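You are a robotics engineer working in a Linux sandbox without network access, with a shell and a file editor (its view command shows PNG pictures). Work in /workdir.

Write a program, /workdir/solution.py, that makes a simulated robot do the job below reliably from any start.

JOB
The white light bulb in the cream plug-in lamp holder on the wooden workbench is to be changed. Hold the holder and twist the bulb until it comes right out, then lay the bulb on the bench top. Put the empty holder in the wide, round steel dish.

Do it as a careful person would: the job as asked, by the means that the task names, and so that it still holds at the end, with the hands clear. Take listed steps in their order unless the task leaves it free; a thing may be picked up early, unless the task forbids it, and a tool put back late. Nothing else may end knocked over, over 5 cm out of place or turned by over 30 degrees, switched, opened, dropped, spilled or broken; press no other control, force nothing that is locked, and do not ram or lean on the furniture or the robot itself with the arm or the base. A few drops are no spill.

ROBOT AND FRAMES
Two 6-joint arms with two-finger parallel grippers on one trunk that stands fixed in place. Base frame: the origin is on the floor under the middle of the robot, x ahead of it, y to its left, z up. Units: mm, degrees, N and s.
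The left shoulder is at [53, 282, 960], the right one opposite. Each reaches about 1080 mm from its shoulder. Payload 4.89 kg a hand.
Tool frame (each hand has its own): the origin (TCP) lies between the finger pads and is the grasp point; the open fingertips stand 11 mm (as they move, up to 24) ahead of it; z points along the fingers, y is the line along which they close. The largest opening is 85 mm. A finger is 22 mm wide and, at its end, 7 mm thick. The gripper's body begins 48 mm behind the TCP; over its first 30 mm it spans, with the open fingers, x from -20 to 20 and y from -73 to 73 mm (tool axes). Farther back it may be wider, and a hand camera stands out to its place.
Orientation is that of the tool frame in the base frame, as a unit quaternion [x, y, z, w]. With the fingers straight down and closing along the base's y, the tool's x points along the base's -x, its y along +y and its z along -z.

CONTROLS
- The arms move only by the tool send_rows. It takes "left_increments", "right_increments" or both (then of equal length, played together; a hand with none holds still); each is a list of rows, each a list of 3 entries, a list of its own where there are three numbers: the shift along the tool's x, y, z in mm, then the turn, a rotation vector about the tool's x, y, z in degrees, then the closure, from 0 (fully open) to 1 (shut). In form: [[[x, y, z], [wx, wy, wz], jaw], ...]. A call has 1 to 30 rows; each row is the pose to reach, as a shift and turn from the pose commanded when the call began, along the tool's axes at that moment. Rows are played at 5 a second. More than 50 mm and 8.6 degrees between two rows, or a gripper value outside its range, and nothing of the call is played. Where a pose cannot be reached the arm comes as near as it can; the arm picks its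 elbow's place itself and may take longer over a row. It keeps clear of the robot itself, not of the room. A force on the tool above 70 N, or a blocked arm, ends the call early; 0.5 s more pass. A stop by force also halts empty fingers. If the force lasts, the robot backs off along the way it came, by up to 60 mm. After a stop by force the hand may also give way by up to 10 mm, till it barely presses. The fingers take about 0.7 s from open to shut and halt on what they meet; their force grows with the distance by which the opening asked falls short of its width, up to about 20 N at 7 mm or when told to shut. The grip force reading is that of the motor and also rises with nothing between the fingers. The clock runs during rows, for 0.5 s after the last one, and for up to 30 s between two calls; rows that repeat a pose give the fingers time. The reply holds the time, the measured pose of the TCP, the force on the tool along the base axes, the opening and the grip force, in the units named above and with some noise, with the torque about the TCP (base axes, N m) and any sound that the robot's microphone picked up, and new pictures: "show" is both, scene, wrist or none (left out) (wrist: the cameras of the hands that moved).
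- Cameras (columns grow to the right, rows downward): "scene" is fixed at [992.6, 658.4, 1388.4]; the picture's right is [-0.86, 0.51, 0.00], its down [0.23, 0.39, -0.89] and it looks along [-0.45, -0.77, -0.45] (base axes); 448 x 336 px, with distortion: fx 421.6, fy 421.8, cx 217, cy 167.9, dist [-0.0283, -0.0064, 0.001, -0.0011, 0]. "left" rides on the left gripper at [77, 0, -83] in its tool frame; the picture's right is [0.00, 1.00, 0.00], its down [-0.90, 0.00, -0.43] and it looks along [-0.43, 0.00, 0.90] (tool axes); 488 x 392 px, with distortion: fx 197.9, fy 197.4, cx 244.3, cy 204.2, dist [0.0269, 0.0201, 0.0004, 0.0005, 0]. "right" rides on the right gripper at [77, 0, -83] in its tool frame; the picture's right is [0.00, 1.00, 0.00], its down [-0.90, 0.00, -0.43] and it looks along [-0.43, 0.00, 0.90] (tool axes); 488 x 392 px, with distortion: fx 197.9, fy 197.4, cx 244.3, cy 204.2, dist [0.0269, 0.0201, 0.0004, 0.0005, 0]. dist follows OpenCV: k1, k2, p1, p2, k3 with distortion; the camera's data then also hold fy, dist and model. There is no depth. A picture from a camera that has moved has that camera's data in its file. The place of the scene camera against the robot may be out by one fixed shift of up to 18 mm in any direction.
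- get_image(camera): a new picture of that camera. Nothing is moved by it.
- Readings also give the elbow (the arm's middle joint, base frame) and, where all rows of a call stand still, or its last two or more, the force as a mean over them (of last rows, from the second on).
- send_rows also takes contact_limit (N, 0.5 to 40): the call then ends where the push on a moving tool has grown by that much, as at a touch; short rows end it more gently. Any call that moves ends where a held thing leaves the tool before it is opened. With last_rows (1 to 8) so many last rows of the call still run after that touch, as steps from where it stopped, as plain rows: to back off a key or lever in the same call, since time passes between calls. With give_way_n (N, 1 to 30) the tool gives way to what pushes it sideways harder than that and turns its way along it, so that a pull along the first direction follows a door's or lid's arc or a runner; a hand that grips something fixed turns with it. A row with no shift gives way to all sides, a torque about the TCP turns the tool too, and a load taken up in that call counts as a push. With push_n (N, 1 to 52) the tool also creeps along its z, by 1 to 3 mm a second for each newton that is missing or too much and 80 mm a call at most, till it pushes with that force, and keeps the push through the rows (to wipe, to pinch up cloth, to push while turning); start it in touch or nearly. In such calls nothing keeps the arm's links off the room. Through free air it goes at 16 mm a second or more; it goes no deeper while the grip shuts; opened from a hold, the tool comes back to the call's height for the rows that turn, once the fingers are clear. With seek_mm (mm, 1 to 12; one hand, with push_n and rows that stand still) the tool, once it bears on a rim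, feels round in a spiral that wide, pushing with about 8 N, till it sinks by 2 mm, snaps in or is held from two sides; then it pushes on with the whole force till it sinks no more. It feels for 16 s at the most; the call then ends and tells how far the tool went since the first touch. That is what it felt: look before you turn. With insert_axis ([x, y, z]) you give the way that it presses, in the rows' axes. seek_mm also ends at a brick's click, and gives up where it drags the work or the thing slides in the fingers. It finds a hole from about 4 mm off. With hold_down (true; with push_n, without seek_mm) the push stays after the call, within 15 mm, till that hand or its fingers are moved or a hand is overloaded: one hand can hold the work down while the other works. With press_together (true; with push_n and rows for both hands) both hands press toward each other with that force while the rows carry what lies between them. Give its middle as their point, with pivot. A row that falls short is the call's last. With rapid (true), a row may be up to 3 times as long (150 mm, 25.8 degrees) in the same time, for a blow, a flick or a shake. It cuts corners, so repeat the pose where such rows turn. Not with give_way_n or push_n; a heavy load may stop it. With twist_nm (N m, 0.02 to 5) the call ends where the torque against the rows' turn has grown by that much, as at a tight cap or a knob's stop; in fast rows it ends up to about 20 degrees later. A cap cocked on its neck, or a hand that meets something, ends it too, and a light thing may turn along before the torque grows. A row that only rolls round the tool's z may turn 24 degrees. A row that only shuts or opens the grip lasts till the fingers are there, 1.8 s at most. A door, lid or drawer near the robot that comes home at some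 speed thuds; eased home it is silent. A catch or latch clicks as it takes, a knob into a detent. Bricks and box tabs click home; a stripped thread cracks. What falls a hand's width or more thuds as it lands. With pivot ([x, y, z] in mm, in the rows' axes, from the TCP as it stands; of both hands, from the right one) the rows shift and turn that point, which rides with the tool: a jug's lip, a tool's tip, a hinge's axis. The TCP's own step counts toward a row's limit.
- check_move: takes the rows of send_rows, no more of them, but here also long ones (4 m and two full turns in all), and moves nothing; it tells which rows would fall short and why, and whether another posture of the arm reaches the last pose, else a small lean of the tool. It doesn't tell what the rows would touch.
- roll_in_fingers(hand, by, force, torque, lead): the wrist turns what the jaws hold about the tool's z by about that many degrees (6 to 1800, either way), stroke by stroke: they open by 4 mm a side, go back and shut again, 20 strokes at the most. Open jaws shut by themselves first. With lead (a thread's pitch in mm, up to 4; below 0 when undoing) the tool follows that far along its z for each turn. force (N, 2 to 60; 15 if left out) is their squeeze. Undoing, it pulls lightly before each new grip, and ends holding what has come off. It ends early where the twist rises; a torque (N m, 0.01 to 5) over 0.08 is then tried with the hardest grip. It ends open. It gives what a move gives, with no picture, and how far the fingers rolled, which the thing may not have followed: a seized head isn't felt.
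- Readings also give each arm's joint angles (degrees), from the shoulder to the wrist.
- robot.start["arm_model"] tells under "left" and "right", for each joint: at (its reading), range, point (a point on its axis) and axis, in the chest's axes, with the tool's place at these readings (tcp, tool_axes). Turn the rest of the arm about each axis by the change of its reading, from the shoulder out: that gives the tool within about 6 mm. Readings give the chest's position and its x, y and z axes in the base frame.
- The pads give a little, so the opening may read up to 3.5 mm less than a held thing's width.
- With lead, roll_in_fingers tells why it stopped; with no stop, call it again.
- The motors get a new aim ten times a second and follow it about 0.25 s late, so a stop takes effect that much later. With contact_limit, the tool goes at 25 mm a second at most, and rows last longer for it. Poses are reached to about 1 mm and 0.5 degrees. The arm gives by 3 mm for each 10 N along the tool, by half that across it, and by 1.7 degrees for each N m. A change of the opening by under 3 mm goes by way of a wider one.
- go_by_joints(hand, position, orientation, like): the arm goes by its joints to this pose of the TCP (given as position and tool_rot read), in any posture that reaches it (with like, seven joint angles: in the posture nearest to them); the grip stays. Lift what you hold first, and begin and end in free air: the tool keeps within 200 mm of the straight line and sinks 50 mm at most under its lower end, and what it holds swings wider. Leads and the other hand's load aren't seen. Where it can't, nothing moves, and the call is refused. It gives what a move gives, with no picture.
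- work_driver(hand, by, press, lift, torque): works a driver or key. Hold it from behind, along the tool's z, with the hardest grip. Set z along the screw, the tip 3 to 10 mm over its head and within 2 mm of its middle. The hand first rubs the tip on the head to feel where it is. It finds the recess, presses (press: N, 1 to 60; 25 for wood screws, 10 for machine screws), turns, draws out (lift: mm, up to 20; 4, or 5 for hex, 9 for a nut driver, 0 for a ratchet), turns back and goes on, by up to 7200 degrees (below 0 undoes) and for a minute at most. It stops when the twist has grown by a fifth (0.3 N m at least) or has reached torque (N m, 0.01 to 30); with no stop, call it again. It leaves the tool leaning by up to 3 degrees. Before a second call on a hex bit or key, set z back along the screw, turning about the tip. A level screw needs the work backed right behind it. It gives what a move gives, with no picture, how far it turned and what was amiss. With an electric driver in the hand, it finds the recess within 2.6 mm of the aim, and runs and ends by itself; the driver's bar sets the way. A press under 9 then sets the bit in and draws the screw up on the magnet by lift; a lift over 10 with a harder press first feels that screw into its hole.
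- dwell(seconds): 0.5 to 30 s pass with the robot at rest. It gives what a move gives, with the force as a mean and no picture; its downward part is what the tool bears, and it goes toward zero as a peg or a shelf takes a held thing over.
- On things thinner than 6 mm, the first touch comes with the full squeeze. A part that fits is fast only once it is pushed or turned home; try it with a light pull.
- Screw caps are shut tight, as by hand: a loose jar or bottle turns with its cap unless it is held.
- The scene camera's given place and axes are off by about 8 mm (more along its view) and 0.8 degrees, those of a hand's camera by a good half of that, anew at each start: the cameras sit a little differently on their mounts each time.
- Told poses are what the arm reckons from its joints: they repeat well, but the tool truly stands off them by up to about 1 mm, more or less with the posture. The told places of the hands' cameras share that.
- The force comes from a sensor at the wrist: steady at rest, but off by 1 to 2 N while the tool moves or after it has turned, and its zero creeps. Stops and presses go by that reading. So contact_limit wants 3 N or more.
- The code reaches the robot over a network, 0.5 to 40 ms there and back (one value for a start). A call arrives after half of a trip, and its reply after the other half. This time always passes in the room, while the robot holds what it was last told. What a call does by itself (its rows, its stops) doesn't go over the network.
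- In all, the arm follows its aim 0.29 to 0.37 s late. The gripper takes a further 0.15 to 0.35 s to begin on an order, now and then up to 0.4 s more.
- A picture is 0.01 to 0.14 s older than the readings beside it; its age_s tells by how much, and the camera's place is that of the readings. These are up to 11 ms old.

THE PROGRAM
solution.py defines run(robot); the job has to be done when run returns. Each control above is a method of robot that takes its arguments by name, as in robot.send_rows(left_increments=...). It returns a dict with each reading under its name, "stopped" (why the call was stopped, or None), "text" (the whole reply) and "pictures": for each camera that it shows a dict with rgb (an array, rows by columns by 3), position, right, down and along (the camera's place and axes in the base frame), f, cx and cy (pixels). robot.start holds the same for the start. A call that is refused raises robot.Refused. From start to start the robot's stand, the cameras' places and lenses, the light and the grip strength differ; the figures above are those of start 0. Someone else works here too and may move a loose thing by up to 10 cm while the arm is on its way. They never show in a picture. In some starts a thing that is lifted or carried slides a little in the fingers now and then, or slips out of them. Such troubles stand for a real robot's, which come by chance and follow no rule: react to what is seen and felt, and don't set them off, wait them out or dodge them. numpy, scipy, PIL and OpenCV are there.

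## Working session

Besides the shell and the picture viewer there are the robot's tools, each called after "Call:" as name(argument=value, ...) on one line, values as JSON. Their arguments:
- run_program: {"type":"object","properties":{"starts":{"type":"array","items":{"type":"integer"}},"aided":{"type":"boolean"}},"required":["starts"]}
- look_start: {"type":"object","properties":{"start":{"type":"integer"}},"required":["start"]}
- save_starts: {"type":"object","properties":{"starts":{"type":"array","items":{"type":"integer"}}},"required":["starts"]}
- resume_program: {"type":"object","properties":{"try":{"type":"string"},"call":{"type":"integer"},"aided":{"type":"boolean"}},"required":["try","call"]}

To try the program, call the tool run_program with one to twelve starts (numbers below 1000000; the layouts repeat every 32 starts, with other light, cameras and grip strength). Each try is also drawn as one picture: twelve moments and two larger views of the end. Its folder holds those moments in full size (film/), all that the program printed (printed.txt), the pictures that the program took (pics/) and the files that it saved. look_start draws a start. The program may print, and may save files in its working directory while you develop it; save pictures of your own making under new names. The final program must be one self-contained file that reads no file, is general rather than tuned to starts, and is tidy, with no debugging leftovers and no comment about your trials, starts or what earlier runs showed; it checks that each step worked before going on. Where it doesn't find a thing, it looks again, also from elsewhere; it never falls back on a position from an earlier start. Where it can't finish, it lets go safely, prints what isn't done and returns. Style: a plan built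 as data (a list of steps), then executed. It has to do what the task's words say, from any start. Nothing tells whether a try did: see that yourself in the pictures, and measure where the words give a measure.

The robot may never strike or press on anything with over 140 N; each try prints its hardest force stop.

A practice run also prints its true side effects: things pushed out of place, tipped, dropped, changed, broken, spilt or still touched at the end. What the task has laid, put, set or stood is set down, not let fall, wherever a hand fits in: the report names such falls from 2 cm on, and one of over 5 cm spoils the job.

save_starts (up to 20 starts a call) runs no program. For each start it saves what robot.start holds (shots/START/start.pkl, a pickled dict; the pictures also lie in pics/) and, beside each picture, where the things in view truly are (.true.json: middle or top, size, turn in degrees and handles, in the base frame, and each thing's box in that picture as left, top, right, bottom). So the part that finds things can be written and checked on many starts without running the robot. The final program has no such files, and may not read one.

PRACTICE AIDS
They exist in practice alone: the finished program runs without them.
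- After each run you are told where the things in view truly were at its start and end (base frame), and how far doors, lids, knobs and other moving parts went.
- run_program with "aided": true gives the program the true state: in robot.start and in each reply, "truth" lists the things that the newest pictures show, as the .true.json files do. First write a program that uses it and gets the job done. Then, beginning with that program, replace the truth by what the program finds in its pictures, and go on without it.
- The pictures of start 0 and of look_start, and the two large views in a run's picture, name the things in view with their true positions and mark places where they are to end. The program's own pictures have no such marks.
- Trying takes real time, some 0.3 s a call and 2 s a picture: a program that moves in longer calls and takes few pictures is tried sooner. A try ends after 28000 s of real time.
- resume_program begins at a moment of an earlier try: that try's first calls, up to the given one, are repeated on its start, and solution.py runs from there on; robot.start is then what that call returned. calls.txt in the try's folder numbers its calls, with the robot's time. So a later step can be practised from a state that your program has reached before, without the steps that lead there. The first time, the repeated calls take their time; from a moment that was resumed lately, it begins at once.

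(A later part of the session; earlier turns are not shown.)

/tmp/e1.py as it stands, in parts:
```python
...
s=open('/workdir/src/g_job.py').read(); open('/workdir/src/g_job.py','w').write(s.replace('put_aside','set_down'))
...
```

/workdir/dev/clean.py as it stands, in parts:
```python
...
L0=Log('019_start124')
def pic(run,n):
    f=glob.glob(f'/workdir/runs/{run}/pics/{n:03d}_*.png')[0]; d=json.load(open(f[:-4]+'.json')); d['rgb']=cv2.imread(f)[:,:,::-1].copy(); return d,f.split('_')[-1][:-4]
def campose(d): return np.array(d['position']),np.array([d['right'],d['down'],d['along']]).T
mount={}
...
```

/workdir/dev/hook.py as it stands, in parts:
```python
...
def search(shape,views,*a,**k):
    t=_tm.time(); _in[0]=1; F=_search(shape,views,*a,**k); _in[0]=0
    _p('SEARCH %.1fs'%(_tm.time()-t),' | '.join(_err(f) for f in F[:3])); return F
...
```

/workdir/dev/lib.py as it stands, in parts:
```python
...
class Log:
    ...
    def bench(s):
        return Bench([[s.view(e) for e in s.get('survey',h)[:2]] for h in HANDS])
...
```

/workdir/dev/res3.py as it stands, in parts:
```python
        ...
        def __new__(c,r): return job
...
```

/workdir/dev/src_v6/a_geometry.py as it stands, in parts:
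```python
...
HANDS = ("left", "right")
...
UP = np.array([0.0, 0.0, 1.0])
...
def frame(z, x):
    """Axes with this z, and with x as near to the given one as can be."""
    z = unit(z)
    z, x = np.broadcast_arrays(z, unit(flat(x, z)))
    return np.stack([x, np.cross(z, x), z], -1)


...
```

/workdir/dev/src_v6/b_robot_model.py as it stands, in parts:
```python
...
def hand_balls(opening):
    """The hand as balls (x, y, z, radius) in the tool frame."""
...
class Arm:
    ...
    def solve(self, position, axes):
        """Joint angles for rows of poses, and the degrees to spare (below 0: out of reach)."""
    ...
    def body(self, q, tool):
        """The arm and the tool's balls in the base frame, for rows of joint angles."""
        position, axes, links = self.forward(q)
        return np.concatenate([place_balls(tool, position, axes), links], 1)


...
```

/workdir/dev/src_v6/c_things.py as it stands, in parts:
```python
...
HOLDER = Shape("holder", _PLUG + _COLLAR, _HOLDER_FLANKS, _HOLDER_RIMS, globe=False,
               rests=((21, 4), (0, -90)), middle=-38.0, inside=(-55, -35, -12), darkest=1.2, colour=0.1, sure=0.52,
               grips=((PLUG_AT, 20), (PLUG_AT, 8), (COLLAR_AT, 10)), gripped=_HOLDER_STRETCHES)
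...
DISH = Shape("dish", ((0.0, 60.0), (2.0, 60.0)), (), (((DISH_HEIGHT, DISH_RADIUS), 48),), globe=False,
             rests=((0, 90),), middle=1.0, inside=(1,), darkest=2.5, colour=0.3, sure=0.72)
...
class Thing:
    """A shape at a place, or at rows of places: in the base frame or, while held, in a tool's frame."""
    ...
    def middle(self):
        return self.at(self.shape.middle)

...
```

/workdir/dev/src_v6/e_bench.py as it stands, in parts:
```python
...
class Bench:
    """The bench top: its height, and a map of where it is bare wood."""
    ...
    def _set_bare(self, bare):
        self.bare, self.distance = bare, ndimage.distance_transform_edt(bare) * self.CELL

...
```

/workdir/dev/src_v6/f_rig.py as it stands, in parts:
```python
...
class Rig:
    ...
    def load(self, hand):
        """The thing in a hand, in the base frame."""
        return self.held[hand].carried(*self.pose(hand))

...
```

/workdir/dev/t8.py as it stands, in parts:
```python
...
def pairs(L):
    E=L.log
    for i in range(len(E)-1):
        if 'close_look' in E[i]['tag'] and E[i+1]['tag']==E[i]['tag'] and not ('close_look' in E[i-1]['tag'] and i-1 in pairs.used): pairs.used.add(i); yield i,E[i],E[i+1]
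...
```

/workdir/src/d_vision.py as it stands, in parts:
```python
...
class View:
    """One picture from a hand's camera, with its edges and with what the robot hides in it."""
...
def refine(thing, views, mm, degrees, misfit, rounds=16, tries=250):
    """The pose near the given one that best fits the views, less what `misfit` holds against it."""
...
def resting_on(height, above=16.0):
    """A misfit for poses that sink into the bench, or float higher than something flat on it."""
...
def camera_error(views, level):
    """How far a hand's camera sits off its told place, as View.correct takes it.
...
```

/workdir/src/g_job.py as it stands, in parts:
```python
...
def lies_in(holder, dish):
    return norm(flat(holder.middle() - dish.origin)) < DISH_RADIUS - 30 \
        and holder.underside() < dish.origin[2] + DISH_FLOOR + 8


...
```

Call:
run_program(starts=[1001,1002,1003,1004,1005,1006,1007,1008,1009,1010,1011,1012])

```text
start 1001: the program ran to its end; ended at 239 s after 74 calls; force stops 0; side effects: none; picture: runs/032_start1001/film.png
truly, at the start (base frame, mm): plug-in lamp holder middle [873.0, 133.0, 901.0], turned 56.0 degrees; steel parts dish middle [830.0, -200.0, 901.0], turned 0.0 degrees; order card middle [743.0, -350.0, 880.0], turned -96.0 degrees; pencil middle [723.0, 30.0, 884.0], turned -82.0 degrees
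truly, at the end (base frame, mm): plug-in lamp holder middle [828.0, -204.0, 912.0], turned 78.0 degrees; steel parts dish middle [830.0, -200.0, 901.0], turned 0.0 degrees; order card middle [743.0, -350.0, 880.0], turned -96.0 degrees; order card middle [768.0, -510.0, 880.0], turned -86.0 degrees; light bulb middle [770.0, 202.0, 905.0], turned 112.0 degrees; ink pad middle [898.0, -380.0, 888.0], turned 0.0 degrees; rubber stamp middle [898.0, -510.0, 919.0], turned -85.0 degrees; bare pine moulding middle [913.0, 350.0, 888.0], turned 90.0 degrees
truly, parts that move: left finishing bench drawer slides from 0 (shut) to 385 (open) mm: 0 at the start, 0 to 0 on the way, 0 at the end; vice jaw slides from 0 (shut) to 80 (open) mm: -0 at the start, -0 to -0 on the way, -0 at the end; right finishing bench drawer slides from 0 (shut) to 385 (open) mm: 0 at the start, 0 to 0 on the way, 0 at the end; glass cleaner trigger turns from 0 (shut) to 20 (open) degrees: -0 at the start, -0 to -0 on the way, -0 at the end; parcel scale tare button slides from 0 (shut) to 2 (open) mm: -0 at the start, -0 to -0 on the way, -0 at the end; vice screw bar turns from 0 (shut) to 200 (open) degrees: -0 at the start, -0 to -0 on the way, -0 at the end
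Done: the bulb lies on the bench top and the empty holder is in the dish.

start 1002: the program ran to its end; ended at 236 s after 75 calls; force stops 0; side effects: none; picture: runs/032_start1002/film.png
truly, at the start (base frame, mm): plug-in lamp holder middle [973.0, 133.0, 901.0], turned 56.0 degrees; steel parts dish middle [930.0, -200.0, 901.0], turned 0.0 degrees; sanding block middle [898.0, 510.0, 895.0], turned -20.0 degrees
truly, at the end (base frame, mm): plug-in lamp holder middle [930.0, -199.0, 912.0], turned 97.0 degrees; steel parts dish middle [930.0, -200.0, 901.0], turned 0.0 degrees; order card middle [843.0, -350.0, 880.0], turned -96.0 degrees; order card middle [868.0, -510.0, 880.0], turned -86.0 degrees; sanding block middle [898.0, 510.0, 895.0], turned -20.0 degrees; light bulb middle [867.0, 196.0, 905.0], turned 30.0 degrees; ink pad middle [998.0, -380.0, 888.0], turned 0.0 degrees; rubber stamp middle [998.0, -510.0, 919.0], turned -85.0 degrees; bare pine moulding middle [1013.0, 350.0, 888.0], turned 90.0 degrees; vice jaw middle [783.0, 770.0, 950.0], slid to -0.0 (shut 0.0, open 80.0); vice screw bar middle [708.0, 770.0, 926.0], turned to -0.0 degrees (shut 0.0, open 200.0)
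truly, parts that move: vice jaw slides from 0 (shut) to 80 (open) mm: -0 at the start, -0 to -0 on the way, -0 at the end; right finishing bench drawer slides from 0 (shut) to 385 (open) mm: 0 at the start, 0 to 0 on the way, 0 at the end; left finishing bench drawer slides from 0 (shut) to 385 (open) mm: 0 at the start, 0 to 0 on the way, 0 at the end; vice screw bar turns from 0 (shut) to 200 (open) degrees: -0 at the start, -0 to -0 on the way, -0 at the end; glass cleaner trigger turns from 0 (shut) to 20 (open) degrees: -0 at the start, -0 to -0 on the way, -0 at the end; parcel scale tare button slides from 0 (shut) to 2 (open) mm: -0 at the start, -0 to -0 on the way, -0 at the end
Done: the bulb lies on the bench top and the empty holder is in the dish.

start 1003: the program ran to its end; ended at 278 s after 94 calls; force stops 0; side effects: none; picture: runs/032_start1003/film.png
truly, at the start (base frame, mm): plug-in lamp holder middle [923.0, 133.0, 901.0], turned 56.0 degrees; steel parts dish middle [880.0, -200.0, 901.0], turned 0.0 degrees; order card middle [793.0, -350.0, 880.0], turned -96.0 degrees
truly, at the end (base frame, mm): plug-in lamp holder middle [880.0, -200.0, 912.0], turned -69.0 degrees; steel parts dish middle [880.0, -200.0, 901.0], turned 0.0 degrees; order card middle [793.0, -350.0, 880.0], turned -96.0 degrees; order card middle [818.0, -510.0, 880.0], turned -86.0 degrees; sanding block middle [848.0, 510.0, 895.0], turned -20.0 degrees; light bulb middle [809.0, 219.0, 905.0], turned -10.0 degrees; ink pad middle [948.0, -380.0, 888.0], turned 0.0 degrees; rubber stamp middle [948.0, -510.0, 919.0], turned -85.0 degrees; bare pine moulding middle [963.0, 350.0, 888.0], turned 90.0 degrees; vice jaw middle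 [733.0, 770.0, 950.0], slid to -0.0 (shut 0.0, open 80.0); vice screw bar middle [658.0, 770.0, 926.0], turned to -0.0 degrees (shut 0.0, open 200.0)
truly, parts that move: vice jaw slides from 0 (shut) to 80 (open) mm: -0 at the start, -0 to -0 on the way, -0 at the end; parcel scale tare button slides from 0 (shut) to 2 (open) mm: -0 at the start, -0 to -0 on the way, -0 at the end; glass cleaner trigger turns from 0 (shut) to 20 (open) degrees: -0 at the start, -0 to -0 on the way, -0 at the end; vice screw bar turns from 0 (shut) to 200 (open) degrees: -0 at the start, -0 to -0 on the way, -0 at the end
twist the bulb right out: the lamp is gone from the left hand
Done: the bulb lies on the bench top and the empty holder is in the dish.

start 1004: the program ran to its end; ended at 236 s after 75 calls; force stops 0; side effects: none; picture: runs/032_start1004/film.png
truly, at the start (base frame, mm): plug-in lamp holder middle [873.0, 133.0, 901.0], turned 56.0 degrees; steel parts dish middle [830.0, -200.0, 901.0], turned 0.0 degrees; pencil middle [723.0, 30.0, 884.0], turned -82.0 degrees; sanding block middle [798.0, 510.0, 895.0], turned -20.0 degrees; bare pine moulding middle [913.0, 350.0, 888.0], turned 90.0 degrees; light bulb middle [874.0, 60.0, 918.0], turned 56.0 degrees
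truly, at the end (base frame, mm): plug-in lamp holder middle [830.0, -198.0, 912.0], turned 79.0 degrees; steel parts dish middle [830.0, -200.0, 901.0], turned 0.0 degrees; order card middle [743.0, -350.0, 880.0], turned -96.0 degrees; order card middle [768.0, -510.0, 880.0], turned -86.0 degrees; light bulb middle [771.0, 201.0, 905.0], turned 111.0 degrees; rubber stamp middle [898.0, -510.0, 919.0], turned -85.0 degrees; ink pad middle [898.0, -380.0, 888.0], turned 0.0 degrees; bare pine moulding middle [913.0, 350.0, 888.0], turned 90.0 degrees
truly, parts that move: left finishing bench drawer slides from 0 (shut) to 385 (open) mm: 0 at the start, 0 to 0 on the way, 0 at the end; vice jaw slides from 0 (shut) to 80 (open) mm: -0 at the start, -0 to -0 on the way, -0 at the end; right finishing bench drawer slides from 0 (shut) to 385 (open) mm: 0 at the start, 0 to 0 on the way, 0 at the end; glass cleaner trigger turns from 0 (shut) to 20 (open) degrees: -0 at the start, -0 to -0 on the way, -0 at the end; parcel scale tare button slides from 0 (shut) to 2 (open) mm: -0 at the start, -0 to -0 on the way, -0 at the end; vice screw bar turns from 0 (shut) to 200 (open) degrees: -0 at the start, -0 to -0 on the way, -0 at the end
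Done: the bulb lies on the bench top and the empty holder is in the dish.

start 1005: the program ran to its end; ended at 238 s after 75 calls; force stops 0; side effects: none; picture: runs/032_start1005/film.png
truly, at the start (base frame, mm): plug-in lamp holder middle [973.0, 133.0, 901.0], turned 56.0 degrees; steel parts dish middle [930.0, -200.0, 901.0], turned 0.0 degrees; order card middle [843.0, -350.0, 880.0], turned -96.0 degrees
truly, at the end (base frame, mm): plug-in lamp holder middle [932.0, -201.0, 912.0], turned 77.0 degrees; steel parts dish middle [930.0, -200.0, 901.0], turned 0.0 degrees; order card middle [843.0, -350.0, 880.0], turned -96.0 degrees; order card middle [868.0, -510.0, 880.0], turned -86.0 degrees; sanding block middle [898.0, 510.0, 895.0], turned -20.0 degrees; light bulb middle [864.0, 196.0, 905.0], turned 29.0 degrees; ink pad middle [998.0, -380.0, 888.0], turned 0.0 degrees; rubber stamp middle [998.0, -510.0, 919.0], turned -85.0 degrees; bare pine moulding middle [1013.0, 350.0, 888.0], turned 90.0 degrees; vice jaw middle [783.0, 770.0, 950.0], slid to -0.0 (shut 0.0, open 80.0); vice screw bar middle [708.0, 770.0, 926.0], turned to -0.0 degrees (shut 0.0, open 200.0)
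truly, parts that move: vice jaw slides from 0 (shut) to 80 (open) mm: -0 at the start, -0 to -0 on the way, -0 at the end; right finishing bench drawer slides from 0 (shut) to 385 (open) mm: 0 at the start, 0 to 0 on the way, 0 at the end; left finishing bench drawer slides from 0 (shut) to 385 (open) mm: 0 at the start, 0 to 0 on the way, 0 at the end; vice screw bar turns from 0 (shut) to 200 (open) degrees: -0 at the start, -0 to -0 on the way, -0 at the end; glass cleaner trigger turns from 0 (shut) to 20 (open) degrees: -0 at the start, -0 to -0 on the way, -0 at the end
Done: the bulb lies on the bench top and the empty holder is in the dish.

start 1006: the program ran to its end; ended at 236 s after 75 calls; force stops 0; side effects: none; picture: runs/032_start1006/film.png
truly, at the start (base frame, mm): plug-in lamp holder middle [923.0, 133.0, 901.0], turned 56.0 degrees; steel parts dish middle [880.0, -200.0, 901.0], turned 0.0 degrees; pencil middle [773.0, 30.0, 884.0], turned -82.0 degrees; order card middle [793.0, -350.0, 880.0], turned -96.0 degrees
truly, at the end (base frame, mm): plug-in lamp holder middle [882.0, -197.0, 912.0], turned 77.0 degrees; steel parts dish middle [880.0, -200.0, 901.0], turned 0.0 degrees; order card middle [793.0, -350.0, 880.0], turned -96.0 degrees; order card middle [818.0, -510.0, 880.0], turned -86.0 degrees; light bulb middle [816.0, 203.0, 905.0], turned 111.0 degrees; ink pad middle [948.0, -380.0, 888.0], turned 0.0 degrees; rubber stamp middle [948.0, -510.0, 919.0], turned -85.0 degrees; bare pine moulding middle [963.0, 350.0, 888.0], turned 90.0 degrees
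truly, parts that move: vice jaw slides from 0 (shut) to 80 (open) mm: -0 at the start, -0 to -0 on the way, -0 at the end; parcel scale tare button slides from 0 (shut) to 2 (open) mm: -0 at the start, -0 to -0 on the way, -0 at the end; vice screw bar turns from 0 (shut) to 200 (open) degrees: -0 at the start, -0 to -0 on the way, -0 at the end
Done: the bulb lies on the bench top and the empty holder is in the dish.

start 1007: the program ran to its end; ended at 334 s after 117 calls; force stops 0; side effects: none; picture: runs/032_start1007/film.png
truly, at the start (base frame, mm): plug-in lamp holder middle [973.0, 133.0, 901.0], turned 56.0 degrees; steel parts dish middle [930.0, -200.0, 901.0], turned 0.0 degrees; pencil middle [823.0, 30.0, 884.0], turned -82.0 degrees; order card middle [843.0, -350.0, 880.0], turned -96.0 degrees
truly, at the end (base frame, mm): plug-in lamp holder middle [929.0, -200.0, 912.0], turned -42.0 degrees; steel parts dish middle [930.0, -200.0, 901.0], turned 0.0 degrees; order card middle [843.0, -350.0, 880.0], turned -96.0 degrees; order card middle [868.0, -510.0, 880.0], turned -86.0 degrees; sanding block middle [898.0, 510.0, 895.0], turned -20.0 degrees; light bulb middle [869.0, 205.0, 905.0], turned -20.0 degrees; ink pad middle [998.0, -380.0, 888.0], turned 0.0 degrees; rubber stamp middle [998.0, -510.0, 919.0], turned -85.0 degrees; bare pine moulding middle [1013.0, 350.0, 888.0], turned 90.0 degrees; vice jaw middle [783.0, 770.0, 950.0], slid to -0.0 (shut 0.0, open 80.0)
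truly, parts that move: vice jaw slides from 0 (shut) to 80 (open) mm: -0 at the start, -0 to -0 on the way, -0 at the end; vice screw bar turns from 0 (shut) to 200 (open) degrees: -0 at the start, -0 to -0 on the way, -0 at the end; glass cleaner trigger turns from 0 (shut) to 20 (open) degrees: -0 at the start, -0 to -0 on the way, -0 at the end
take the lamp by its holder: the lamp is gone from the left hand
recover: the left hand was stopped: stopped in row 1 (left hand): the held thing left the tool; the commanded pose is now the measured one
twist the bulb right out: the lamp is gone from the left hand
Done: the bulb lies on the bench top and the empty holder is in the dish.

start 1008: the program ran to its end; ended at 243 s after 76 calls; force stops 0; side effects: none; picture: runs/032_start1008/film.png
truly, at the start (base frame, mm): plug-in lamp holder middle [923.0, 133.0, 901.0], turned 56.0 degrees; steel parts dish middle [880.0, -200.0, 901.0], turned 0.0 degrees; pencil middle [773.0, 30.0, 884.0], turned -82.0 degrees
truly, at the end (base frame, mm): plug-in lamp holder middle [881.0, -199.0, 912.0], turned 88.0 degrees; steel parts dish middle [880.0, -200.0, 901.0], turned 0.0 degrees; order card middle [793.0, -350.0, 880.0], turned -96.0 degrees; order card middle [818.0, -510.0, 880.0], turned -86.0 degrees; sanding block middle [848.0, 510.0, 895.0], turned -20.0 degrees; light bulb middle [818.0, 198.0, 905.0], turned 116.0 degrees; ink pad middle [948.0, -380.0, 888.0], turned 0.0 degrees; rubber stamp middle [948.0, -510.0, 919.0], turned -85.0 degrees; bare pine moulding middle [963.0, 350.0, 888.0], turned 90.0 degrees
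truly, parts that move: vice jaw slides from 0 (shut) to 80 (open) mm: -0 at the start, -0 to -0 on the way, -0 at the end; glass cleaner trigger turns from 0 (shut) to 20 (open) degrees: -0 at the start, -0 to -0 on the way, -0 at the end; parcel scale tare button slides from 0 (shut) to 2 (open) mm: -0 at the start, -0 to -0 on the way, -0 at the end; right finishing bench drawer slides from 0 (shut) to 385 (open) mm: 0 at the start, 0 to 0 on the way, 0 at the end; left finishing bench drawer slides from 0 (shut) to 385 (open) mm: 0 at the start, 0 to 0 on the way, 0 at the end; vice screw bar turns from 0 (shut) to 200 (open) degrees: -0 at the start, -0 to -0 on the way, -0 at the end
Done: the bulb lies on the bench top and the empty holder is in the dish.

start 1009: the program ran to its end; ended at 456 s after 169 calls; force stops 0; side effects: none; picture: runs/032_start1009/film.png
truly, at the start (base frame, mm): plug-in lamp holder middle [973.0, 133.0, 901.0], turned 56.0 degrees; steel parts dish middle [930.0, -200.0, 901.0], turned 0.0 degrees; pencil middle [823.0, 30.0, 884.0], turned -82.0 degrees
truly, at the end (base frame, mm): plug-in lamp holder middle [929.0, -200.0, 912.0], turned 96.0 degrees; steel parts dish middle [930.0, -200.0, 901.0], turned 0.0 degrees; order card middle [843.0, -350.0, 880.0], turned -96.0 degrees; order card middle [868.0, -510.0, 880.0], turned -86.0 degrees; sanding block middle [898.0, 510.0, 895.0], turned -20.0 degrees; light bulb middle [868.0, 197.0, 905.0], turned 30.0 degrees; rubber stamp middle [998.0, -510.0, 919.0], turned -85.0 degrees; ink pad middle [998.0, -380.0, 888.0], turned 0.0 degrees; bare pine moulding middle [1013.0, 350.0, 888.0], turned 90.0 degrees
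truly, parts that move: vice jaw slides from 0 (shut) to 80 (open) mm: -0 at the start, -0 to -0 on the way, -0 at the end; vice screw bar turns from 0 (shut) to 200 (open) degrees: -0 at the start, -0 to -0 on the way, -0 at the end; glass cleaner trigger turns from 0 (shut) to 20 (open) degrees: -0 at the start, -0 to -0 on the way, -0 at the end; parcel scale tare button slides from 0 (shut) to 2 (open) mm: -0 at the start, -0 to -0 on the way, -0 at the end
put the holder in the dish: the holder is not seen in the dish
put the holder in the dish: the holder is not where it was seen
put the holder in the dish: the holder is not where it was seen
Done: the bulb lies on the bench top and the empty holder is in the dish.

start 1010: the program ran to its end; ended at 240 s after 77 calls; force stops 0; side effects: none; picture: runs/032_start1010/film.png
truly, at the start (base frame, mm): plug-in lamp holder middle [923.0, 133.0, 901.0], turned 56.0 degrees; steel parts dish middle [880.0, -200.0, 901.0], turned 0.0 degrees; pencil middle [773.0, 30.0, 884.0], turned -82.0 degrees; order card middle [793.0, -350.0, 880.0], turned -96.0 degrees
truly, at the end (base frame, mm): plug-in lamp holder middle [880.0, -197.0, 912.0], turned 88.0 degrees; steel parts dish middle [880.0, -200.0, 901.0], turned 0.0 degrees; order card middle [793.0, -350.0, 880.0], turned -96.0 degrees; order card middle [818.0, -510.0, 880.0], turned -86.0 degrees; sanding block middle [848.0, 510.0, 895.0], turned -20.0 degrees; light bulb middle [821.0, 193.0, 905.0], turned 112.0 degrees; rubber stamp middle [948.0, -510.0, 919.0], turned -85.0 degrees; ink pad middle [948.0, -380.0, 888.0], turned 0.0 degrees; bare pine moulding middle [963.0, 350.0, 888.0], turned 90.0 degrees;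 vice jaw middle [733.0, 770.0, 950.0], slid to -0.0 (shut 0.0, open 80.0)
truly, parts that move: vice jaw slides from 0 (shut) to 80 (open) mm: -0 at the start, -0 to -0 on the way, -0 at the end; glass cleaner trigger turns from 0 (shut) to 20 (open) degrees: -0 at the start, -0 to -0 on the way, -0 at the end; parcel scale tare button slides from 0 (shut) to 2 (open) mm: -0 at the start, -0 to -0 on the way, -0 at the end; vice screw bar turns from 0 (shut) to 200 (open) degrees: -0 at the start, -0 to -0 on the way, -0 at the end
Done: the bulb lies on the bench top and the empty holder is in the dish.

start 1011: the program ran to its end; ended at 279 s after 90 calls; force stops 0; side effects: none; picture: runs/032_start1011/film.png
truly, at the start (base frame, mm): plug-in lamp holder middle [923.0, 133.0, 901.0], turned 56.0 degrees; steel parts dish middle [880.0, -200.0, 901.0], turned 0.0 degrees; order card middle [793.0, -350.0, 880.0], turned -96.0 degrees; pencil middle [773.0, 30.0, 884.0], turned -82.0 degrees
truly, at the end (base frame, mm): plug-in lamp holder middle [884.0, -199.0, 912.0], turned 85.0 degrees; steel parts dish middle [880.0, -200.0, 901.0], turned 0.0 degrees; order card middle [793.0, -350.0, 880.0], turned -96.0 degrees; order card middle [818.0, -510.0, 880.0], turned -86.0 degrees; sanding block middle [848.0, 510.0, 895.0], turned -20.0 degrees; light bulb middle [821.0, 216.0, 905.0], turned 107.0 degrees; rubber stamp middle [948.0, -510.0, 919.0], turned -85.0 degrees; ink pad middle [948.0, -380.0, 888.0], turned 0.0 degrees; bare pine moulding middle [963.0, 350.0, 888.0], turned 90.0 degrees; vice jaw middle [733.0, 770.0, 950.0], slid to -0.0 (shut 0.0, open 80.0)
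truly, parts that move: vice jaw slides from 0 (shut) to 80 (open) mm: -0 at the start, -0 to -0 on the way, -0 at the end; glass cleaner trigger turns from 0 (shut) to 20 (open) degrees: -0 at the start, -0 to -0 on the way, -0 at the end; parcel scale tare button slides from 0 (shut) to 2 (open) mm: -0 at the start, -0 to -0 on the way, -0 at the end; vice screw bar turns from 0 (shut) to 200 (open) degrees: -0 at the start, -0 to -0 on the way, -0 at the end
take the lamp by its holder: the lamp is gone from the left hand
Done: the bulb lies on the bench top and the empty holder is in the dish.

start 1012: the program ran to its end; ended at 239 s after 75 calls; force stops 0; side effects: none; picture: runs/032_start1012/film.png
truly, at the start (base frame, mm): plug-in lamp holder middle [923.0, 133.0, 901.0], turned 56.0 degrees; steel parts dish middle [880.0, -200.0, 901.0], turned 0.0 degrees; order card middle [793.0, -350.0, 880.0], turned -96.0 degrees; pencil middle [773.0, 30.0, 884.0], turned -82.0 degrees
truly, at the end (base frame, mm): plug-in lamp holder middle [879.0, -202.0, 912.0], turned 77.0 degrees; steel parts dish middle [880.0, -200.0, 901.0], turned 0.0 degrees; order card middle [793.0, -350.0, 880.0], turned -96.0 degrees; order card middle [818.0, -510.0, 880.0], turned -86.0 degrees; light bulb middle [816.0, 195.0, 905.0], turned 92.0 degrees; rubber stamp middle [948.0, -510.0, 919.0], turned -85.0 degrees; ink pad middle [948.0, -380.0, 888.0], turned 0.0 degrees; bare pine moulding middle [963.0, 350.0, 888.0], turned 90.0 degrees
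truly, parts that move: vice jaw slides from 0 (shut) to 80 (open) mm: -0 at the start, -0 to -0 on the way, -0 at the end; parcel scale tare button slides from 0 (shut) to 2 (open) mm: -0 at the start, -0 to -0 on the way, -0 at the end; glass cleaner trigger turns from 0 (shut) to 20 (open) degrees: -0 at the start, -0 to -0 on the way, -0 at the end; vice screw bar turns from 0 (shut) to 200 (open) degrees: -0 at the start, -0 to -0 on the way, -0 at the end
Done: the bulb lies on the bench top and the empty holder is in the dish.
```

```bash
cd /workdir; ls runs/032_start1009/pics/*.png | wc -l; ls runs/032_start1009/pics/*.png | sed 's/.*\///' | tr '\n' ' '; cat dev/pm.py; cat dev/lib.py
```

```text
67
000_left.png 000_right.png 000_scene.png 002_left.png 005_left.png 007_left.png 010_right.png 012_right.png 015_right.png 018_left.png 020_left.png 025_left.png 027_left.png 032_left.png 035_left.png 038_left.png 039_right.png 047_left.png 048_right.png 055_right.png 065_right.png 067_right.png 071_left.png 074_left.png 075_right.png 083_right.png 084_right.png 091_right.png 094_right.png 100_left.png 102_left.png 104_right.png 107_right.png 109_right.png 111_right.png 113_left.png 116_left.png 119_left.png 121_left.png 124_left.png 126_left.png 129_right.png 135_left.png 137_left.png 140_left.png 142_left.png 144_left.png 146_left.png 150_left.png 152_left.png 157_right.png 163_left.png 166_left.png 168_left.png 170_left.png 172_left.png 174_left.png 178_left.png 180_left.png 182_left.png 184_left.png 186_right.png 188_right.png 192_left.png 194_left.png 196_right.png 198_right.png import sys,cv2,glob,numpy as np
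# pm.py run cols scale prefix...
run=sys.argv[1]; cols=int(sys.argv[2]); sc=float(sys.argv[3]); T=[]
for p in sys.argv[4:]:
    for f in sorted(glob.glob(f'/workdir/runs/{run}/pics/{int(p):03d}_*.png')):
        im=cv2.resize(cv2.imread(f),(int(488*sc),int(392*sc)),interpolation=cv2.INTER_CUBIC); cv2.putText(im,f.split('/')[-1],(5,18),0,0.55,(0,255,255),1); T.append(im)
while len(T)%cols: T.append(T[0]*0)
cv2.imwrite('/workdir/dev/m.png',np.vstack([np.hstack(T[k:k+cols]) for k in range(0,len(T),cols)]))
import glob,pickle,sys,time,numpy as np
np.set_printoptions(precision=1,suppress=True,linewidth=200)
for _f in sorted(glob.glob('/workdir/src/*.py')): exec(compile(open(_f).read(),_f,'exec'))
HN,BN,DN='plug-in lamp holder','light bulb','steel parts dish'
SH={s.name:s for s in (LAMP,HOLDER,BULB,DISH)}
class Log:
    def __init__(s,run):
        d=pickle.load(open(f'/workdir/runs/{run}/log.pkl','rb')); s.log=d['log']; s.start=d['start']; s.d=d
        s.arms={h:Arm(s.start['arm_model'][h],np.array(s.start['chest position'])) for h in HANDS}
        s.shift={h:np.r_[x,0,0,0][:6] for h,x in (s.log[-1].get('shift') or {h:np.zeros(3) for h in HANDS}).items()}
    def pose(s,st,h): return np.array(st[h+'_position'],float),Rotation.from_quat(st[h+'_tool_rot']).as_matrix()
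    def balls(s,st):
        out=[]
        for h in HANDS:
            q=np.array(st[h+'_joint angles'])[Arm.JOINTS][None]
            out+= [s.arms[h].forward(q)[2][0],place_balls(hand_balls(min(85,st[h+'_gripper_width'])),*s.pose(st,h))]
        return np.vstack(out)
    def view(s,e):
        return View(e['pic'],s.pose(e['state'],e['cam']),s.shift[e['cam']],s.balls(e['state']))
    def get(s,tag,cam=None): return [e for e in s.log if tag in e['tag'] and cam in (None,e['cam'])]
    def truth(s,e,n):
        t=[t for t in e['state'].get('truth',[]) if t['name']==n]; return np.array(t[0]['centre']) if t else None
    def shots(s,h):
        E=s.get('survey',h)[:2]
        return [(s.view(e),*s.pose(e['state'],h),e['state'][h+'_gripper_width']) for e in E]
    def calibrate(s):
        for h in HANDS: s.shift[h]=np.zeros(3); s.shift[h]=camera_shift(s.shots(h))
    def bench(s):
        return Bench([[s.view(e) for e in s.get('survey',h)[:2]] for h in HANDS])
def draw(view,things,sc=2,crop=None,mask=False):
    im=cv2.resize(view.picture['rgb'][:,:,::-1].copy(),None,fx=sc,fy=sc,interpolation=cv2.INTER_CUBIC)
    if mask: im[cv2.resize(view.depth,None,fx=sc,fy=sc,interpolation=0)<5000,2]=140
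    for t in things:
        p,_=outline(t.shape,t.origin[None],t.axis[None],view.position); seen=in_sight(t,p[0],view); u,v=view.project(p[0])
        for a,b in zip(u[seen],v[seen]): cv2.circle(im,(int((a+.5)*sc),int((b+.5)*sc)),max(1,int(sc/3)),(0,255,0),-1)
    if crop:
        t=things[0]; u,v=view.project(t.at(0 if t.shape is not HOLDER else -30.)[None]); r=int(crop*sc)
        im=cv2.copyMakeBorder(im,r,r,r,r,0); x,y=int(np.clip(u[0],0,487)*sc),int(np.clip(v[0],0,391)*sc); im=im[y:y+2*r,x:x+2*r].copy()
    return im
def tile(T,cols,name='m'):
    h=max(t.shape[0] for t in T); w=max(t.shape[1] for t in T)
    T=[cv2.copyMakeBorder(t,0,h-t.shape[0],0,w-t.shape[1],0) for t in T]
    while len(T)%cols: T.append(T[0]*0)
    cv2.imwrite(f'/workdir/dev/{name}.png',np.vstack([np.hstack(T[k:k+cols]) for k in range(0,len(T),cols)]))
def true_held(L,e,h):
    """true pose of the thing in hand h, base frame"""
    n,o,a=e['held'][h]; P,R=L.pose(e['state'],h); T={t['name']:t for t in e['state'].get('truth',[])}
    name=BN if n=='bulb' else HN
    if name not in T: return None
    c=np.array(T[name]['centre']); z=np.cos(np.radians(T[name]['tilt']))
    if n=='lamp' and BN in T:
        ax=unit(np.array(T[BN]['centre'])-c); ax=unit(flat(ax))*np.sqrt(1-z*z)+UP*z
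    else:
        th=np.radians(np.arange(-180,180,0.25)); A=np.stack([np.cos(th),0*th,np.sin(th)],1); W=A@R.T
        s0=35. if n=='bulb' else -40.
        loc=R.T@(c-P); off=norm(flat(loc[None],A)) if n!='bulb' else norm(loc+A*19.5)
        ax=W[np.argmin(100*abs(W[:,2]-z)+2*(1-A@a)+0.2*off)]
    return Thing(SH[n],c-ax*(35. if n=='bulb' else -40.),ax)
_vi=View.__init__
def _vi2(s,picture,*a): s.picture=picture; _vi(s,picture,*a)
View.__init__=_vi2
```

View /workdir/runs/032_start1009/film.png

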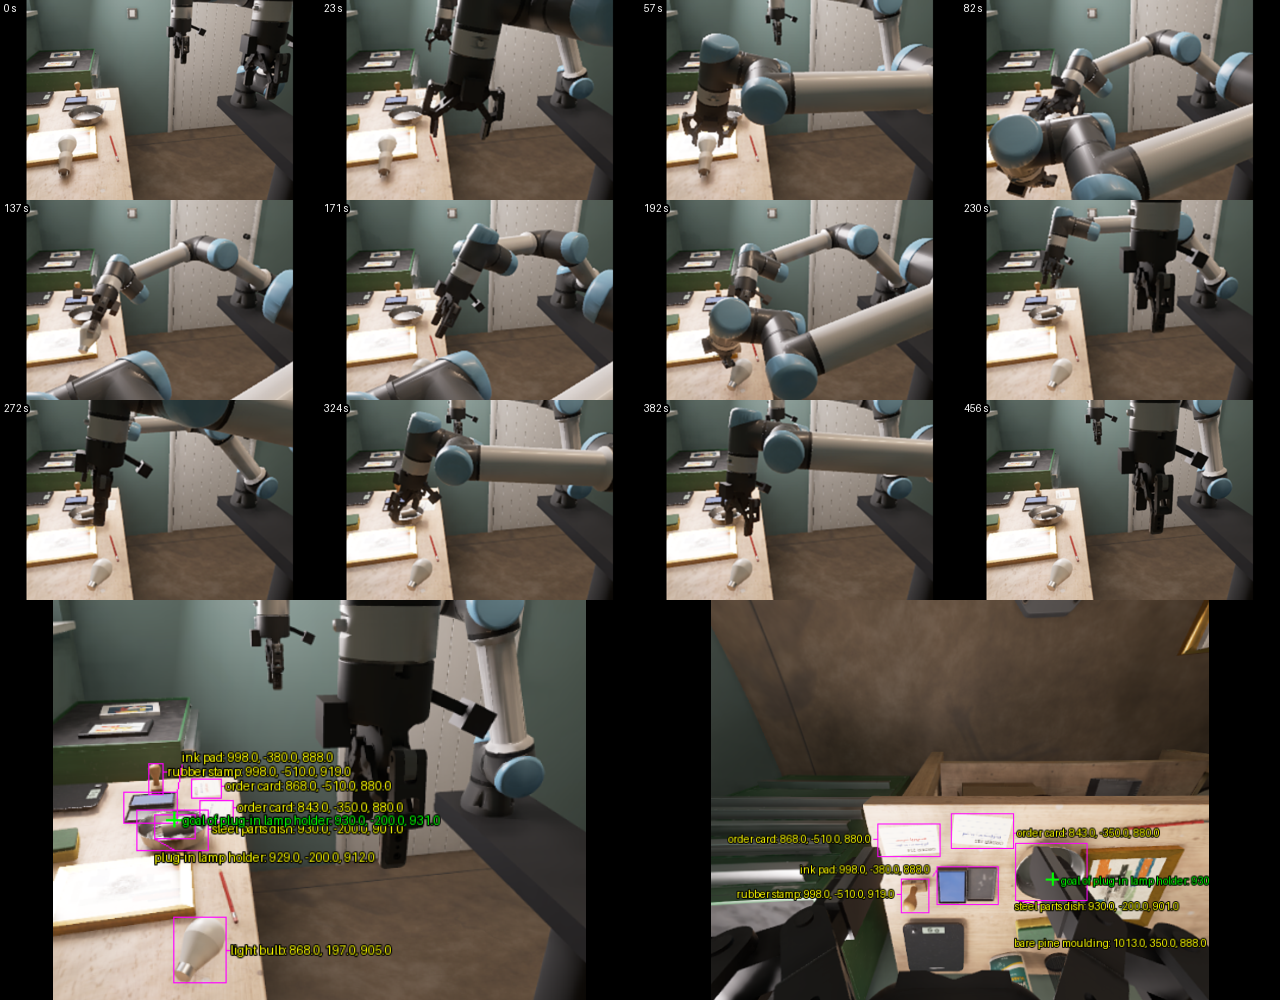

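```bash
cd /workdir; python3 dev/pm.py 032_start1009 3 1.0 84 91 94 100 102 104 107 109 111
```

```text
(no output)
```

View /workdir/dev/m.png

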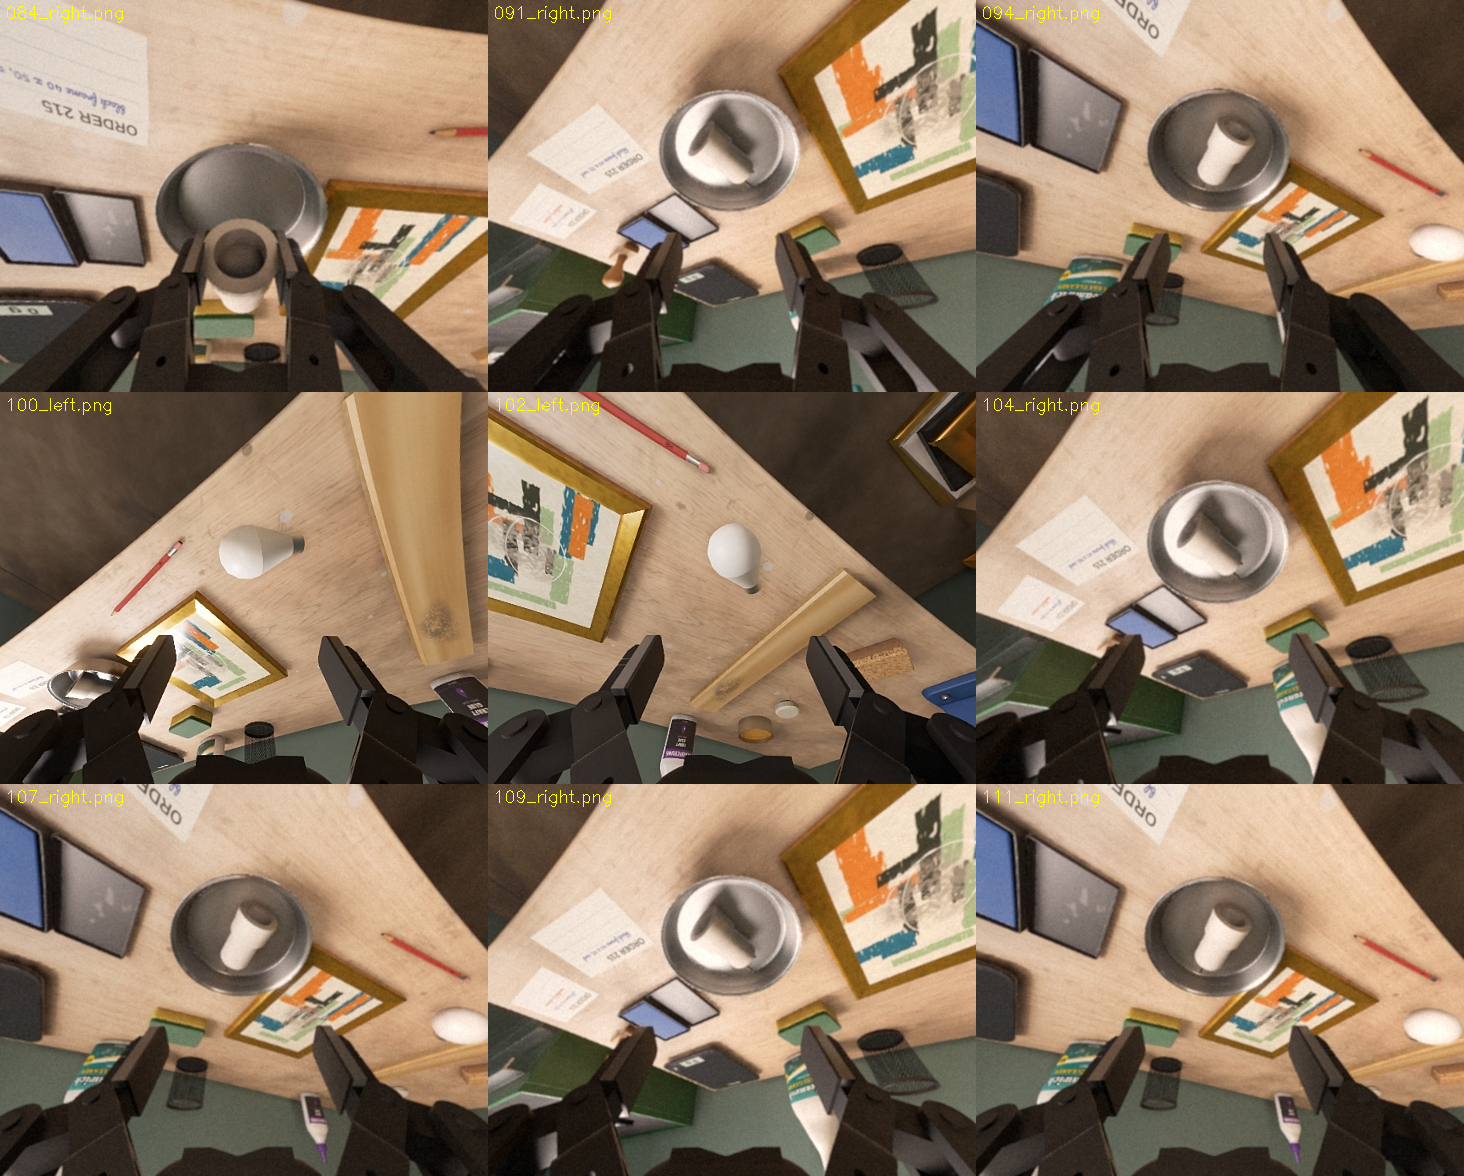

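```bash
cd /workdir; cat > dev/cl2.py <<'E'
exec(open('/workdir/dev/clean.py').read())
class CR:
    def __init__(s,r,cal=True):
        s.run=r; s.files=[f for f in sorted(glob.glob(f'/workdir/runs/{r}/pics/*.png')) if not f.split('/')[-1].startswith('000')]
        s.nums=[int(f.split('/')[-1][:3]) for f in s.files]
        cache=f'/workdir/runs/{r}/cal.pkl'
        if os.path.exists(cache): s.err,hb=pickle.load(open(cache,'rb')); s.bench=Bench.__new__(Bench); s.bench.height=hb[0]; s.bench._set_bare(hb[1]); return
        s.err={h:np.zeros(6) for h in HANDS}; pairs=[]
        for k,h in enumerate(HANDS):
            V=[s.view(n,85.) for n in s.nums[3*k:3*k+3]]; s.err[h]=camera_error(V,880.); pairs.append([s.view(n,85.) for n in s.nums[3*k:3*k+2]])
        s.bench=Bench(pairs); pickle.dump((s.err,(s.bench.height,s.bench.bare)),open(cache,'wb'))
    def view(s,n,w):
        d,h=pic(s.run,n); c,A=campose(d); R=A@mount[h][1].T; R=frame(R[:,2],R[:,0]); P=c-R@mount[h][0]
        q=L0.arms[h].solve(P[None],R[None])[0]; b=L0.arms[h].body(q,hand_balls(w))[0]
        return View(d,(P,R),s.err[h],b)
E
cat > dev/t41.py <<'E'
exec(open('/workdir/dev/cl2.py').read())
for d in sorted(glob.glob('/workdir/runs/03[12]_start*'))[int(sys.argv[1])::2]:
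    r=d.split('/')[-1]; C=CR(r); st=int(r.split('start')[1])%32
    X=873 if st in(0,3,6,9,12) else 973 if st in(1,4,7,10,13,15,17) else 923
    ns=[91,94] if '1009' in r else C.nums[-2:]
    V=[C.view(n,59.) for n in ns]
    dish=refine(Thing(DISH,np.array([X-43.,-200,880]),UP),V,4.,2.,resting_on(C.bench.height))
    out=[]
    for v in (V,V[:1],V[1:]):
        F=[h for h in search(HOLDER,v,C.bench,dish.origin,45.) if lies_in(h,dish)]
        out.append('%.2f %s'%(F[0].match,(F[0].middle()-[X-43,-200,912]).round()) if F else 'none')
    print(r,'dish %.2f'%dish.match,out,flush=True)
E
python3 dev/t41.py 0 > dev/o0.txt 2>&1 & python3 dev/t41.py 1 > dev/o1.txt 2>&1; wait; cat dev/o0.txt dev/o1.txt | sort
```

```text
031_start160 dish 0.88 ['0.62 [-3. -4. -1.]', '0.44 [ -1. -10.  -4.]', '0.72 [-2. -3. -6.]']
031_start161 dish 0.85 ['0.62 [-3.  1.  1.]', '0.47 [-1.  1.  1.]', '0.67 [-3.  0.  2.]']
031_start162 dish 0.89 ['0.72 [-1. -4.  2.]', '0.57 [-1. -4.  1.]', '0.76 [ 2. -3. -3.]']
031_start163 dish 0.92 ['0.66 [-2.  4.  1.]', '0.52 [ -1.   0. -15.]', '0.69 [ -1.   5. -10.]']
031_start164 dish 0.83 ['0.61 [-1.  5.  1.]', '0.47 [ 0.  5. -0.]', '0.65 [-2.  4.  3.]']
031_start165 dish 0.85 ['0.70 [0. 1. 2.]', '0.54 [1. 1. 2.]', '0.75 [ 4.  2. -4.]']
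031_start166 dish 0.91 ['0.64 [-3. -1.  1.]', '0.46 [ -2.  -6. -14.]', '0.71 [-3. -1. -1.]']
031_start167 dish 0.84 ['0.64 [-2. -0.  1.]', '0.44 [-0. -1. -2.]', '0.73 [-2. -0.  1.]']
031_start169 dish 0.93 ['0.64 [ 0. -3. -0.]', '0.47 [  1.  -8. -14.]', '0.68 [ 1. -4. -1.]']
031_start170 dish 0.80 ['0.69 [-1.  3.  2.]', '0.53 [ 1.  2. -1.]', '0.73 [-1.  3.  2.]']
031_start174 dish 0.87 ['0.71 [0. 4. 3.]', '0.57 [0. 4. 1.]', '0.72 [1. 5. 1.]']
031_start175 dish 0.80 ['0.65 [-1.  3.  2.]', '0.29 [ -6. -14.   0.]', '0.73 [-1.  3.  2.]']
032_start1001 dish 0.90 ['0.62 [-4. -4.  1.]', '0.48 [-4. -4. -1.]', '0.66 [-4. -4. -1.]']
032_start1002 dish 0.83 ['0.68 [-3.  1.  2.]', '0.49 [-2.  0.  1.]', '0.73 [-3. -0.  3.]']
032_start1003 dish 0.88 ['0.70 [-2. -1.  2.]', '0.58 [-2. -1.  1.]', '0.69 [-3. -1.  3.]']
032_start1004 dish 0.90 ['0.67 [-2.  3.  2.]', '0.51 [ -2.  -1. -13.]', '0.73 [-2.  3. -2.]']
032_start1005 dish 0.82 ['0.64 [-0. -1.  2.]', '0.47 [ 1. -1.  1.]', '0.72 [-0. -0.  2.]']
032_start1006 dish 0.85 ['0.72 [0. 5. 2.]', '0.57 [1. 4. 1.]', '0.72 [0. 5. 2.]']
032_start1007 dish 0.88 ['0.63 [-3. -1.  1.]', '0.42 [ 12. -13.   2.]', 'none']
032_start1008 dish 0.87 ['0.67 [-3.  0.  2.]', '0.51 [-2.  0.  2.]', '0.69 [-2.  1. -0.]']
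032_start1009 dish 0.82 ['0.61 [-4. -1.  1.]', '0.46 [-3. -2. -0.]', 'none']
032_start1010 dish 0.79 ['0.65 [-2.  3.  2.]', '0.48 [-3.  3.  1.]', '0.70 [ 1.  4. -4.]']
032_start1011 dish 0.85 ['0.68 [1. 2. 1.]', '0.53 [2. 2. 0.]', '0.69 [2. 2. 1.]']
032_start1012 dish 0.86 ['0.70 [-3.  0.  1.]', '0.54 [-2. -0. -0.]', '0.78 [ 1.  1. -4.]']
```

```bash
cd /workdir; python3 dev/pm.py 032_start1009 4 0.8 113 116 119 121 124 126 135 137 140 142 144 146 150 152 163 166
```

```text
(no output)
```

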